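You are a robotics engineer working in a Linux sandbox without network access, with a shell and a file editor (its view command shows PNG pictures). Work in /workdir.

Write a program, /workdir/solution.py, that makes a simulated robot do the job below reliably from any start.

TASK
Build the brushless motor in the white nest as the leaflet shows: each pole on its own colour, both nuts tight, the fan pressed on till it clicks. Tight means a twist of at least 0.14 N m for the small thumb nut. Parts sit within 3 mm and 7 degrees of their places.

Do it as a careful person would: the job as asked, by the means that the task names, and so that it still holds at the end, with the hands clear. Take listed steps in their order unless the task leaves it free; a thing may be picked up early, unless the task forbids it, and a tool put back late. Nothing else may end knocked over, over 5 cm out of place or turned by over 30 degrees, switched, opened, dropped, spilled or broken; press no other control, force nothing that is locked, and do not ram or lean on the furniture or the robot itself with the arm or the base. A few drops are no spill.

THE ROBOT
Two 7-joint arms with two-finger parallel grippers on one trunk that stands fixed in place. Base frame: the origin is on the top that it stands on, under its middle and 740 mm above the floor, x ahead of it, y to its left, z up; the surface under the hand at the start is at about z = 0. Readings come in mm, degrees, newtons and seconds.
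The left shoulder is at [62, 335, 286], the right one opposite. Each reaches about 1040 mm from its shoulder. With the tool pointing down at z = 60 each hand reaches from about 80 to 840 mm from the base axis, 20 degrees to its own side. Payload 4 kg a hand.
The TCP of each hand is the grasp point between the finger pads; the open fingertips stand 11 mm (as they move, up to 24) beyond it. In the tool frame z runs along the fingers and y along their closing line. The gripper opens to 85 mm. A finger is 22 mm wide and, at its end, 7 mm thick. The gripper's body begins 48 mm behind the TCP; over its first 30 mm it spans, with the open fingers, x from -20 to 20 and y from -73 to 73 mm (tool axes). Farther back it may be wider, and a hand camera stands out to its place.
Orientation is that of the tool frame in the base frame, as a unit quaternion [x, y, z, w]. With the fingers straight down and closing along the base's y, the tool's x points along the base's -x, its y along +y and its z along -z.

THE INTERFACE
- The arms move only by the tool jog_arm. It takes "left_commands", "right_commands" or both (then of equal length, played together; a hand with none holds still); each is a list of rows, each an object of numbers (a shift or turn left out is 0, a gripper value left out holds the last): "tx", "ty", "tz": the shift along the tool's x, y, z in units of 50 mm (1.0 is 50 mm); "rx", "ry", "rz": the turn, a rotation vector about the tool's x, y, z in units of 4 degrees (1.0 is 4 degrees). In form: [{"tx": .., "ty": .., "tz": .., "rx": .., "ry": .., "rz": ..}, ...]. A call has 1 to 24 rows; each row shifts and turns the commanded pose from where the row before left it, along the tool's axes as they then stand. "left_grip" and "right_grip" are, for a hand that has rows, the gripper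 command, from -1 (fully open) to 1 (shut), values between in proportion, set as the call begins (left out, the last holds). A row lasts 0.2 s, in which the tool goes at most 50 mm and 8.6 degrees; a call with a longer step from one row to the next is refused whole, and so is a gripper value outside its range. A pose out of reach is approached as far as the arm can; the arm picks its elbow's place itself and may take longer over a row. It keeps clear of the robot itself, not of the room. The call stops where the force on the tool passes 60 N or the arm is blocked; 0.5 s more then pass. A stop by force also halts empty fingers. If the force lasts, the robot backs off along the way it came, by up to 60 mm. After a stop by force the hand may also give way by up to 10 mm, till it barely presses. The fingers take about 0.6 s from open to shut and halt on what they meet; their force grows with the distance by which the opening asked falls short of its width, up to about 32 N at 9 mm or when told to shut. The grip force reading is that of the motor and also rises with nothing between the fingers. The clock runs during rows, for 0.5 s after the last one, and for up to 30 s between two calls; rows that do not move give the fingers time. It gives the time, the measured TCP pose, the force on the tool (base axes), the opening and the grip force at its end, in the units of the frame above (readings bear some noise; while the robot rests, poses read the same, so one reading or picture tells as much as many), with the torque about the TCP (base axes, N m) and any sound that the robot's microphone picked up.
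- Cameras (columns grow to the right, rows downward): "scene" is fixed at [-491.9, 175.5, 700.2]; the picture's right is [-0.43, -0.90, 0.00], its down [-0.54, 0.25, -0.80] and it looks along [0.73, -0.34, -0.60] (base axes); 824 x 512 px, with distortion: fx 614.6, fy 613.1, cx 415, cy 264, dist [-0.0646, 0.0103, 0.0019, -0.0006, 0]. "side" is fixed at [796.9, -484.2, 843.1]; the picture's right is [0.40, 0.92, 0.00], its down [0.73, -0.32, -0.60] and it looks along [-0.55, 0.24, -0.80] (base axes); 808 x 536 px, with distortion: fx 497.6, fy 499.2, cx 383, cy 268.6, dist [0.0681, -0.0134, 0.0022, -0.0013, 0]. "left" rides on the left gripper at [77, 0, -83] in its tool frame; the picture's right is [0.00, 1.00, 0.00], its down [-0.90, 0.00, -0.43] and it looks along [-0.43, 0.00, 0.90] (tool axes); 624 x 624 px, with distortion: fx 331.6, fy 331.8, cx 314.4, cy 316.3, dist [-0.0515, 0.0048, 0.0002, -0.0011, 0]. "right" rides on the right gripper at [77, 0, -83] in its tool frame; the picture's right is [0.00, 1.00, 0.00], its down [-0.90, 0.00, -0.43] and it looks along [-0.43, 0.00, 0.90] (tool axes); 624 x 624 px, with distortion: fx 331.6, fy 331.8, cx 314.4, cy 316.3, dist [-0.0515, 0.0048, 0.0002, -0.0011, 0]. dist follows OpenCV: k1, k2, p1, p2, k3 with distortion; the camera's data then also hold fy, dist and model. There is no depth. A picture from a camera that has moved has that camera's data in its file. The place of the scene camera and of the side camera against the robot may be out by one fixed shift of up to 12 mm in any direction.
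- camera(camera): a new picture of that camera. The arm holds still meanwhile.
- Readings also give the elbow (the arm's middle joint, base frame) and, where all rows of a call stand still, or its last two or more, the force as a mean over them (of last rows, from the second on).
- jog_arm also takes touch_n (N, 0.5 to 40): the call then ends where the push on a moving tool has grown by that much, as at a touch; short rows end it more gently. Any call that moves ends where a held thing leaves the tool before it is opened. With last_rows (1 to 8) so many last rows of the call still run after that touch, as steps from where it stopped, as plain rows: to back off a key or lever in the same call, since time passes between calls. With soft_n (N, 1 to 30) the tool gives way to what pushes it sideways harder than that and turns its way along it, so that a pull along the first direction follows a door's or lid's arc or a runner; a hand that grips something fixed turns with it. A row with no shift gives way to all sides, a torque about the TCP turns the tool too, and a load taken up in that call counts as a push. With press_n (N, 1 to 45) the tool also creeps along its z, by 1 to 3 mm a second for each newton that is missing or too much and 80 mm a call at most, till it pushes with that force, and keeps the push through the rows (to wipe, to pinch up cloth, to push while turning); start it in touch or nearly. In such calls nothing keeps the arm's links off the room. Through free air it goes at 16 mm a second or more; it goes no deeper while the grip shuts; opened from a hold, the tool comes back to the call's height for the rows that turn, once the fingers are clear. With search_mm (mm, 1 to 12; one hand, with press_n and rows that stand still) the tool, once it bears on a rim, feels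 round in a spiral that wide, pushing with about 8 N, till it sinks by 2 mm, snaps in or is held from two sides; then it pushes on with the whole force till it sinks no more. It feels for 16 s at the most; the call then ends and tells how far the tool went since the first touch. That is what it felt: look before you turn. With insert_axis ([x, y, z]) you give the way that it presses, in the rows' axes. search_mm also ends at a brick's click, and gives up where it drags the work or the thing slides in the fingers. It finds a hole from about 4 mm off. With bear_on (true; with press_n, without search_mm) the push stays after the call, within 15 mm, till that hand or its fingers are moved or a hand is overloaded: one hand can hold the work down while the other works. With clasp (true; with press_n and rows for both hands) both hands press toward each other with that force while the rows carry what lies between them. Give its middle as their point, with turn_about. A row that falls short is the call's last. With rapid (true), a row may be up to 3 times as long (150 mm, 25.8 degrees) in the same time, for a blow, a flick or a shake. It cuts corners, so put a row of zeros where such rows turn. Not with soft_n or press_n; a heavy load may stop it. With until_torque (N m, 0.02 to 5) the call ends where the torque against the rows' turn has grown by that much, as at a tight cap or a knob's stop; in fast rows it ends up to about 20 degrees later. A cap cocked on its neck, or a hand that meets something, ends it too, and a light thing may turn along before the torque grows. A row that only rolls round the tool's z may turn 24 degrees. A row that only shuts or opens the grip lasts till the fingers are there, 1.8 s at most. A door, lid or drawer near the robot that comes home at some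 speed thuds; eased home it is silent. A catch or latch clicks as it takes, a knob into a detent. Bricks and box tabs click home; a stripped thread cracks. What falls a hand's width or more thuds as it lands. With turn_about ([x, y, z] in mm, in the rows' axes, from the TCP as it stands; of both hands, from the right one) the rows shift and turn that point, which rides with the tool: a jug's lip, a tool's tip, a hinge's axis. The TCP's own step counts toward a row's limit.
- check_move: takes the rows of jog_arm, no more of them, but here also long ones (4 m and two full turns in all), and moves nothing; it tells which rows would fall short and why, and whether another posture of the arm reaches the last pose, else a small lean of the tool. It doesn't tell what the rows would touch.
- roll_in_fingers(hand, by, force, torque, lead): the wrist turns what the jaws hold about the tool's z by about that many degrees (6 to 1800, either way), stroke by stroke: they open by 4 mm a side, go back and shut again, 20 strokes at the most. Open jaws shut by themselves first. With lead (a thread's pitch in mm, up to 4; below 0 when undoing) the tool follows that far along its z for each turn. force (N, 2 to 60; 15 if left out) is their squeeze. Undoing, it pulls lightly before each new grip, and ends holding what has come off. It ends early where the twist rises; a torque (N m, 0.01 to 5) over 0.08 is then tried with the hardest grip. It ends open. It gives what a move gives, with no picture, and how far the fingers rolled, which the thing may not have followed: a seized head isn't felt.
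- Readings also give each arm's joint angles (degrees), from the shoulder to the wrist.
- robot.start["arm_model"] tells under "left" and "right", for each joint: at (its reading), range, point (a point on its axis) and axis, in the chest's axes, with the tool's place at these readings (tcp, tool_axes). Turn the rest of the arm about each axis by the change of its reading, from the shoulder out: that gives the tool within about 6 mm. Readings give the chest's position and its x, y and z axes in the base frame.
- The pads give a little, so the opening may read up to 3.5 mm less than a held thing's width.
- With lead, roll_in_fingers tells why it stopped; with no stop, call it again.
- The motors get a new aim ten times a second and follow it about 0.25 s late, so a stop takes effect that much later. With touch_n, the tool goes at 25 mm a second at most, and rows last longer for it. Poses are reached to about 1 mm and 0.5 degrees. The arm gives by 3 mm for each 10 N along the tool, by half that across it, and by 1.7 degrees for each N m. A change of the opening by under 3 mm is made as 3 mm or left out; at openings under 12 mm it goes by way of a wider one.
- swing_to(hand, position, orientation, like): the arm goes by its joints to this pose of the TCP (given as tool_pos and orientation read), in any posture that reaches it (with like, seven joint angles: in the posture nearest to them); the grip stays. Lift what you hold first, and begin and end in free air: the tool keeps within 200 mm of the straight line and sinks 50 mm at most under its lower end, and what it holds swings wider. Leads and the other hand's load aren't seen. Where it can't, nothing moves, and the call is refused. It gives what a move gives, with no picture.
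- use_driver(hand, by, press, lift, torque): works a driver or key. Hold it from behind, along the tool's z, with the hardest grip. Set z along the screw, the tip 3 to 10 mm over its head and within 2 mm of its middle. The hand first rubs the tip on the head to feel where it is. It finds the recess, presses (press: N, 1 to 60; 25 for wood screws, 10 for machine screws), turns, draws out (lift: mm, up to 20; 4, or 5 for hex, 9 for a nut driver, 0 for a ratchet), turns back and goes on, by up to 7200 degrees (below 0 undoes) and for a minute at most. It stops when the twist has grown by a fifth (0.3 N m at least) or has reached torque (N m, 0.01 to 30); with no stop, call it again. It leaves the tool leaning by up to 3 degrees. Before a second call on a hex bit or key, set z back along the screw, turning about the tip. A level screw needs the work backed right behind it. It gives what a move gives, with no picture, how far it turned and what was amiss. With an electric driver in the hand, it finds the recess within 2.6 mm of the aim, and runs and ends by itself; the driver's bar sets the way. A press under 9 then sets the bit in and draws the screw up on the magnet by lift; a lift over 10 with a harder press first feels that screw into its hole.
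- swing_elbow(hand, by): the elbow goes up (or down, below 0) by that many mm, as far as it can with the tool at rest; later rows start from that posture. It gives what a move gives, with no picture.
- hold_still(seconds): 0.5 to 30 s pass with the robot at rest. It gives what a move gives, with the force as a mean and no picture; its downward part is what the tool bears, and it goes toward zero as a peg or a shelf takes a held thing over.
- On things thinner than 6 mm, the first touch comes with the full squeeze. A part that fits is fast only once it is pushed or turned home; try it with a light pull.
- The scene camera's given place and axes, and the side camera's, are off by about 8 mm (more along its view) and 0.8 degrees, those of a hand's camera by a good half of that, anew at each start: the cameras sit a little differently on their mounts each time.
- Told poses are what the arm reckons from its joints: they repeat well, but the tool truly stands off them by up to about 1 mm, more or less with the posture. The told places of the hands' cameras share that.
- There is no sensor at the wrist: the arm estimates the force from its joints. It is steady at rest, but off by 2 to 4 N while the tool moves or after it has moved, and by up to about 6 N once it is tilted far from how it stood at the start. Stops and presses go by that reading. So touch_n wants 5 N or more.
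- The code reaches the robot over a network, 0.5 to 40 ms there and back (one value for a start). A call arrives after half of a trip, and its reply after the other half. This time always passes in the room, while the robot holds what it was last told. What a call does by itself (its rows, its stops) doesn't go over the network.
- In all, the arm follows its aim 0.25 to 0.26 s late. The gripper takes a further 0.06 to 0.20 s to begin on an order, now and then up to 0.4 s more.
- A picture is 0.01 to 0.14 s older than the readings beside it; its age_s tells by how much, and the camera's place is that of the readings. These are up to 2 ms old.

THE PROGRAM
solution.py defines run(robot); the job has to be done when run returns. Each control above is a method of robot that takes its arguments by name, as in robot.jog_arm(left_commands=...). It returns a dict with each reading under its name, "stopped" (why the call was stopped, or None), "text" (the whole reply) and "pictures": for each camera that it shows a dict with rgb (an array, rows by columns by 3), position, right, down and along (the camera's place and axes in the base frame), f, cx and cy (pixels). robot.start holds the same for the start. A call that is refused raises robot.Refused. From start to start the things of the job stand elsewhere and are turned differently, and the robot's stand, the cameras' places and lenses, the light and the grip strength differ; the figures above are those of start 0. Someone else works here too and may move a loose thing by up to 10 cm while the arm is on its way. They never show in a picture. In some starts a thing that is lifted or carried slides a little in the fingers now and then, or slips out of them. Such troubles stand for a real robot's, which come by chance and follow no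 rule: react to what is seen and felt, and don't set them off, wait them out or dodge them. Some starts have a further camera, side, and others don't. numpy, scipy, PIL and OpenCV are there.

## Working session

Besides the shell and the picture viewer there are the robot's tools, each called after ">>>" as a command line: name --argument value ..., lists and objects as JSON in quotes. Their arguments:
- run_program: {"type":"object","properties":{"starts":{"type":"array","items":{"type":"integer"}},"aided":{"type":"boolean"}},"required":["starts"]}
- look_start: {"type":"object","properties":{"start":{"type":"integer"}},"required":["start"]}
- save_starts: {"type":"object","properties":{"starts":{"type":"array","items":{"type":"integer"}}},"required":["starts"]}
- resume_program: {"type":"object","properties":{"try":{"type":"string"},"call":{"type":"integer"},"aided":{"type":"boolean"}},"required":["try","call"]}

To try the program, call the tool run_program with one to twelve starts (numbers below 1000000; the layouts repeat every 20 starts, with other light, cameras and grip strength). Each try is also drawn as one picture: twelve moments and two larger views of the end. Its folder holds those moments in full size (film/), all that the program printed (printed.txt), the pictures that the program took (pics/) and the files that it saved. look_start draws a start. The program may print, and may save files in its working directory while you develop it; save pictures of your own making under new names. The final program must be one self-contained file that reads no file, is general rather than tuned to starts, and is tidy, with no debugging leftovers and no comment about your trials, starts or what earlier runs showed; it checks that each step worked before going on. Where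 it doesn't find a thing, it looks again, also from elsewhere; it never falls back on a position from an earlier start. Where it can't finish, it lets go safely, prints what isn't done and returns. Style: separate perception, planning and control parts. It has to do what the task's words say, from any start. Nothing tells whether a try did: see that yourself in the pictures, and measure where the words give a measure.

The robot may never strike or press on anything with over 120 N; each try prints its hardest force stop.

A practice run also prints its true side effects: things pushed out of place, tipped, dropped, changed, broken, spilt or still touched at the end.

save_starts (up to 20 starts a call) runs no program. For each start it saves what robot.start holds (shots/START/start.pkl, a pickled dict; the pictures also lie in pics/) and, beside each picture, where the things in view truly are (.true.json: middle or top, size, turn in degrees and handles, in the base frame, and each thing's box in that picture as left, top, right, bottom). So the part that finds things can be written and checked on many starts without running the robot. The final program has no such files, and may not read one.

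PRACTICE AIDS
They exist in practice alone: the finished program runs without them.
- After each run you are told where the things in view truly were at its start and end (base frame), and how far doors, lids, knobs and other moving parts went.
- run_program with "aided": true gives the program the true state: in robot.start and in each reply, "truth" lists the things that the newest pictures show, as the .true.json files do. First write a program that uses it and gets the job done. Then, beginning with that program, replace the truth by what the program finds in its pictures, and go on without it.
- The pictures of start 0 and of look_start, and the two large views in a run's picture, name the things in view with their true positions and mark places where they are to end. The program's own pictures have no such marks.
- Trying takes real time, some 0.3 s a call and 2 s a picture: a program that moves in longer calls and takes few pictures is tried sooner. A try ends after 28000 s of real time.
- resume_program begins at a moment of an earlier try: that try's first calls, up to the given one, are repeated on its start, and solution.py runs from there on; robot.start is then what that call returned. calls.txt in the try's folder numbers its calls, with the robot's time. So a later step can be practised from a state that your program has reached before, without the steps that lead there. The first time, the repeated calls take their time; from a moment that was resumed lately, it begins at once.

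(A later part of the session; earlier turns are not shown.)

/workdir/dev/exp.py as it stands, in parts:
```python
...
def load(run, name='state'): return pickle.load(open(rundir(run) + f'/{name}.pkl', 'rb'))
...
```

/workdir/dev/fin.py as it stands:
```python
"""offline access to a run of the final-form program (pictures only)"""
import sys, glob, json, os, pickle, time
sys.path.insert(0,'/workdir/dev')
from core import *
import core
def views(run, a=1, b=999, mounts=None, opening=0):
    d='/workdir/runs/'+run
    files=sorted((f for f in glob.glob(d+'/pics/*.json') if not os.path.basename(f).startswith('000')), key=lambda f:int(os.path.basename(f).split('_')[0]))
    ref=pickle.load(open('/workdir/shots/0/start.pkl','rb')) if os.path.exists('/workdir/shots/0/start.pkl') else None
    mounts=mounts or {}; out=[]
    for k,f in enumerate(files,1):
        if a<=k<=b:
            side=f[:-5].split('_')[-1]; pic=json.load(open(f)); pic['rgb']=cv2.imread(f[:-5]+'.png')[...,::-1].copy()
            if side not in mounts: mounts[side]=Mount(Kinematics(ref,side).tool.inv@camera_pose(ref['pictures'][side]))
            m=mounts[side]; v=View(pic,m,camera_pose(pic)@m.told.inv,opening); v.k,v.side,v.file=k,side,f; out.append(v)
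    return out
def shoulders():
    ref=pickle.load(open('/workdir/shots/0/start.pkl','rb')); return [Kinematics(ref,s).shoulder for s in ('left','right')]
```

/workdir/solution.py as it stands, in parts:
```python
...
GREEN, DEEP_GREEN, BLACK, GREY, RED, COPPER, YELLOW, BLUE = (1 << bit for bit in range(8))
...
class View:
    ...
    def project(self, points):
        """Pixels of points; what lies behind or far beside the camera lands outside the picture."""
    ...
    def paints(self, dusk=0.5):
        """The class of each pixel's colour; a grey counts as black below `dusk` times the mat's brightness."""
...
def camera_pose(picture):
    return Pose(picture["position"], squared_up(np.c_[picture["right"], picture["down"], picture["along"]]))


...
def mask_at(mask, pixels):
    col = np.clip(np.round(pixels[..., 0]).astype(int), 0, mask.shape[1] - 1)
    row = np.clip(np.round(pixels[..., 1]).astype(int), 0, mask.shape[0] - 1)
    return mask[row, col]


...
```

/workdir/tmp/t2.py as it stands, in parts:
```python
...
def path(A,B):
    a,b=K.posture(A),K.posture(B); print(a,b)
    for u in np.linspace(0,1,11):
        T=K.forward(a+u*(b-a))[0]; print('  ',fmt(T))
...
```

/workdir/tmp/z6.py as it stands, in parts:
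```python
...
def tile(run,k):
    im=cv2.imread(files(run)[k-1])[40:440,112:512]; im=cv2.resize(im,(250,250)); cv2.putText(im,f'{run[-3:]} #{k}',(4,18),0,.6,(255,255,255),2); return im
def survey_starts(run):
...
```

```bash
cd /workdir; cat > tmp/z7.py <<'EOF'
import sys; sys.path.insert(0,'/workdir/dev')
from fin import *
nests={'051_start429':(300,-51),'051_start439':(300,50),'051_start421':(300,-50),'051_start423':(300,50),'051_start425':(250,150),'051_start428':(300,50)}
rows=[[],[]]
for run,(x,y) in nests.items():
    d='/workdir/runs/'+run
    files=sorted((f for f in glob.glob(d+'/pics/*.json') if not os.path.basename(f).startswith('000')), key=lambda f:int(os.path.basename(f).split('_')[0]))
    poles=ring=None
    for k,f in enumerate(files,1):
        p=json.load(open(f))['position']
        if np.hypot(p[0]-x,p[1]-y)>115 or p[2]>260: continue
        v=views(run,k,k)[0]
        px=v.project(np.array([[x+19*np.cos(a),y+19*np.sin(a),76] for a in np.radians(np.arange(0,360,5))]))
        if px.min()<0 or px.max()>620: continue
        m=mask_at(v.paints(),px)
        if min(np.mean(m==c) for c in (RED,YELLOW,BLUE))>0.1 and ring is None: poles=(poles or [])+[(v,k)]
        elif poles and np.mean(m&(COPPER|YELLOW|RED)>0)>0.45 and np.mean(m==BLUE)<0.03 and len(poles)>3: ring=(ring or [])+[(v,k)]
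    for row,(v,k) in zip(rows,(poles[-2],(ring or poles)[-1])):
        c=v.project(np.array([[x,y,76.]]))[0].astype(int)
        im=cv2.copyMakeBorder(cv2.imread(v.file[:-5]+'.png'),100,100,100,100,0)[c[1]:c[1]+200,c[0]:c[0]+200]
        im=cv2.resize(im,(230,230)); cv2.putText(im,f'{run[-3:]} #{k}',(4,18),0,.6,(0,0,255),2); row.append(im)
cv2.imwrite('/workdir/tmp/last.png',np.vstack([np.hstack(r) for r in rows]))
EOF
timeout 200 python3 tmp/z7.py; grep -n "open(\|pickle\|truth\|/workdir" solution.py; grep -c "" solution.py; grep -n "print(" solution.py; for d in runs/051_*; do grep -c roll_in $d/calls.txt; done | tr '\n' ' '
```

```text
2131
1760:                print("Trouble:", trouble)
1765:        print("The motor is built." if self.steps and not left else "Not done: " + (", ".join(left) or "everything"))
12 12 12 12 12 12 
```

View /workdir/tmp/last.png

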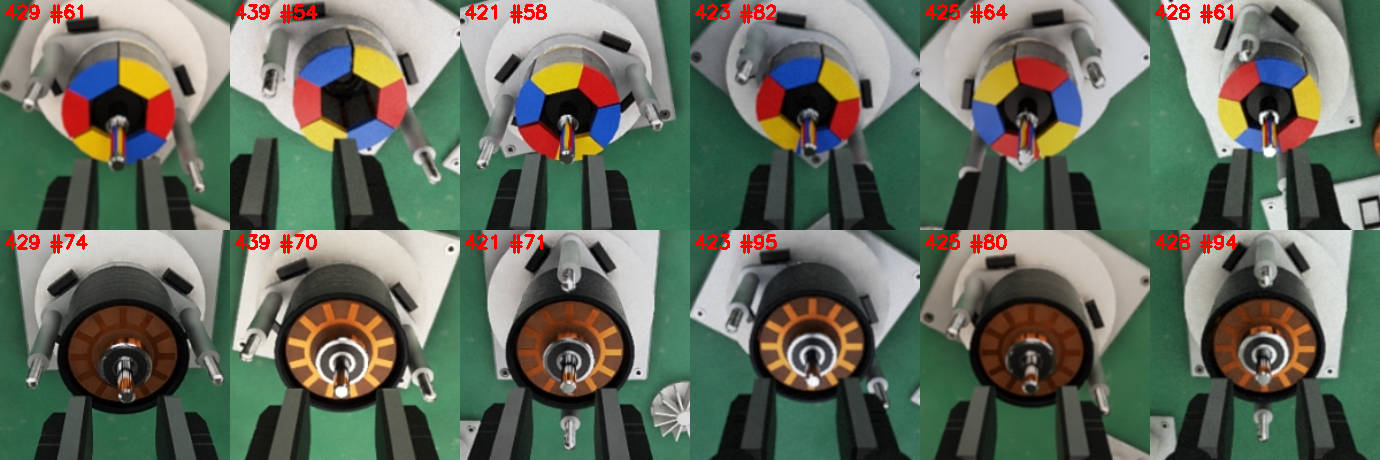

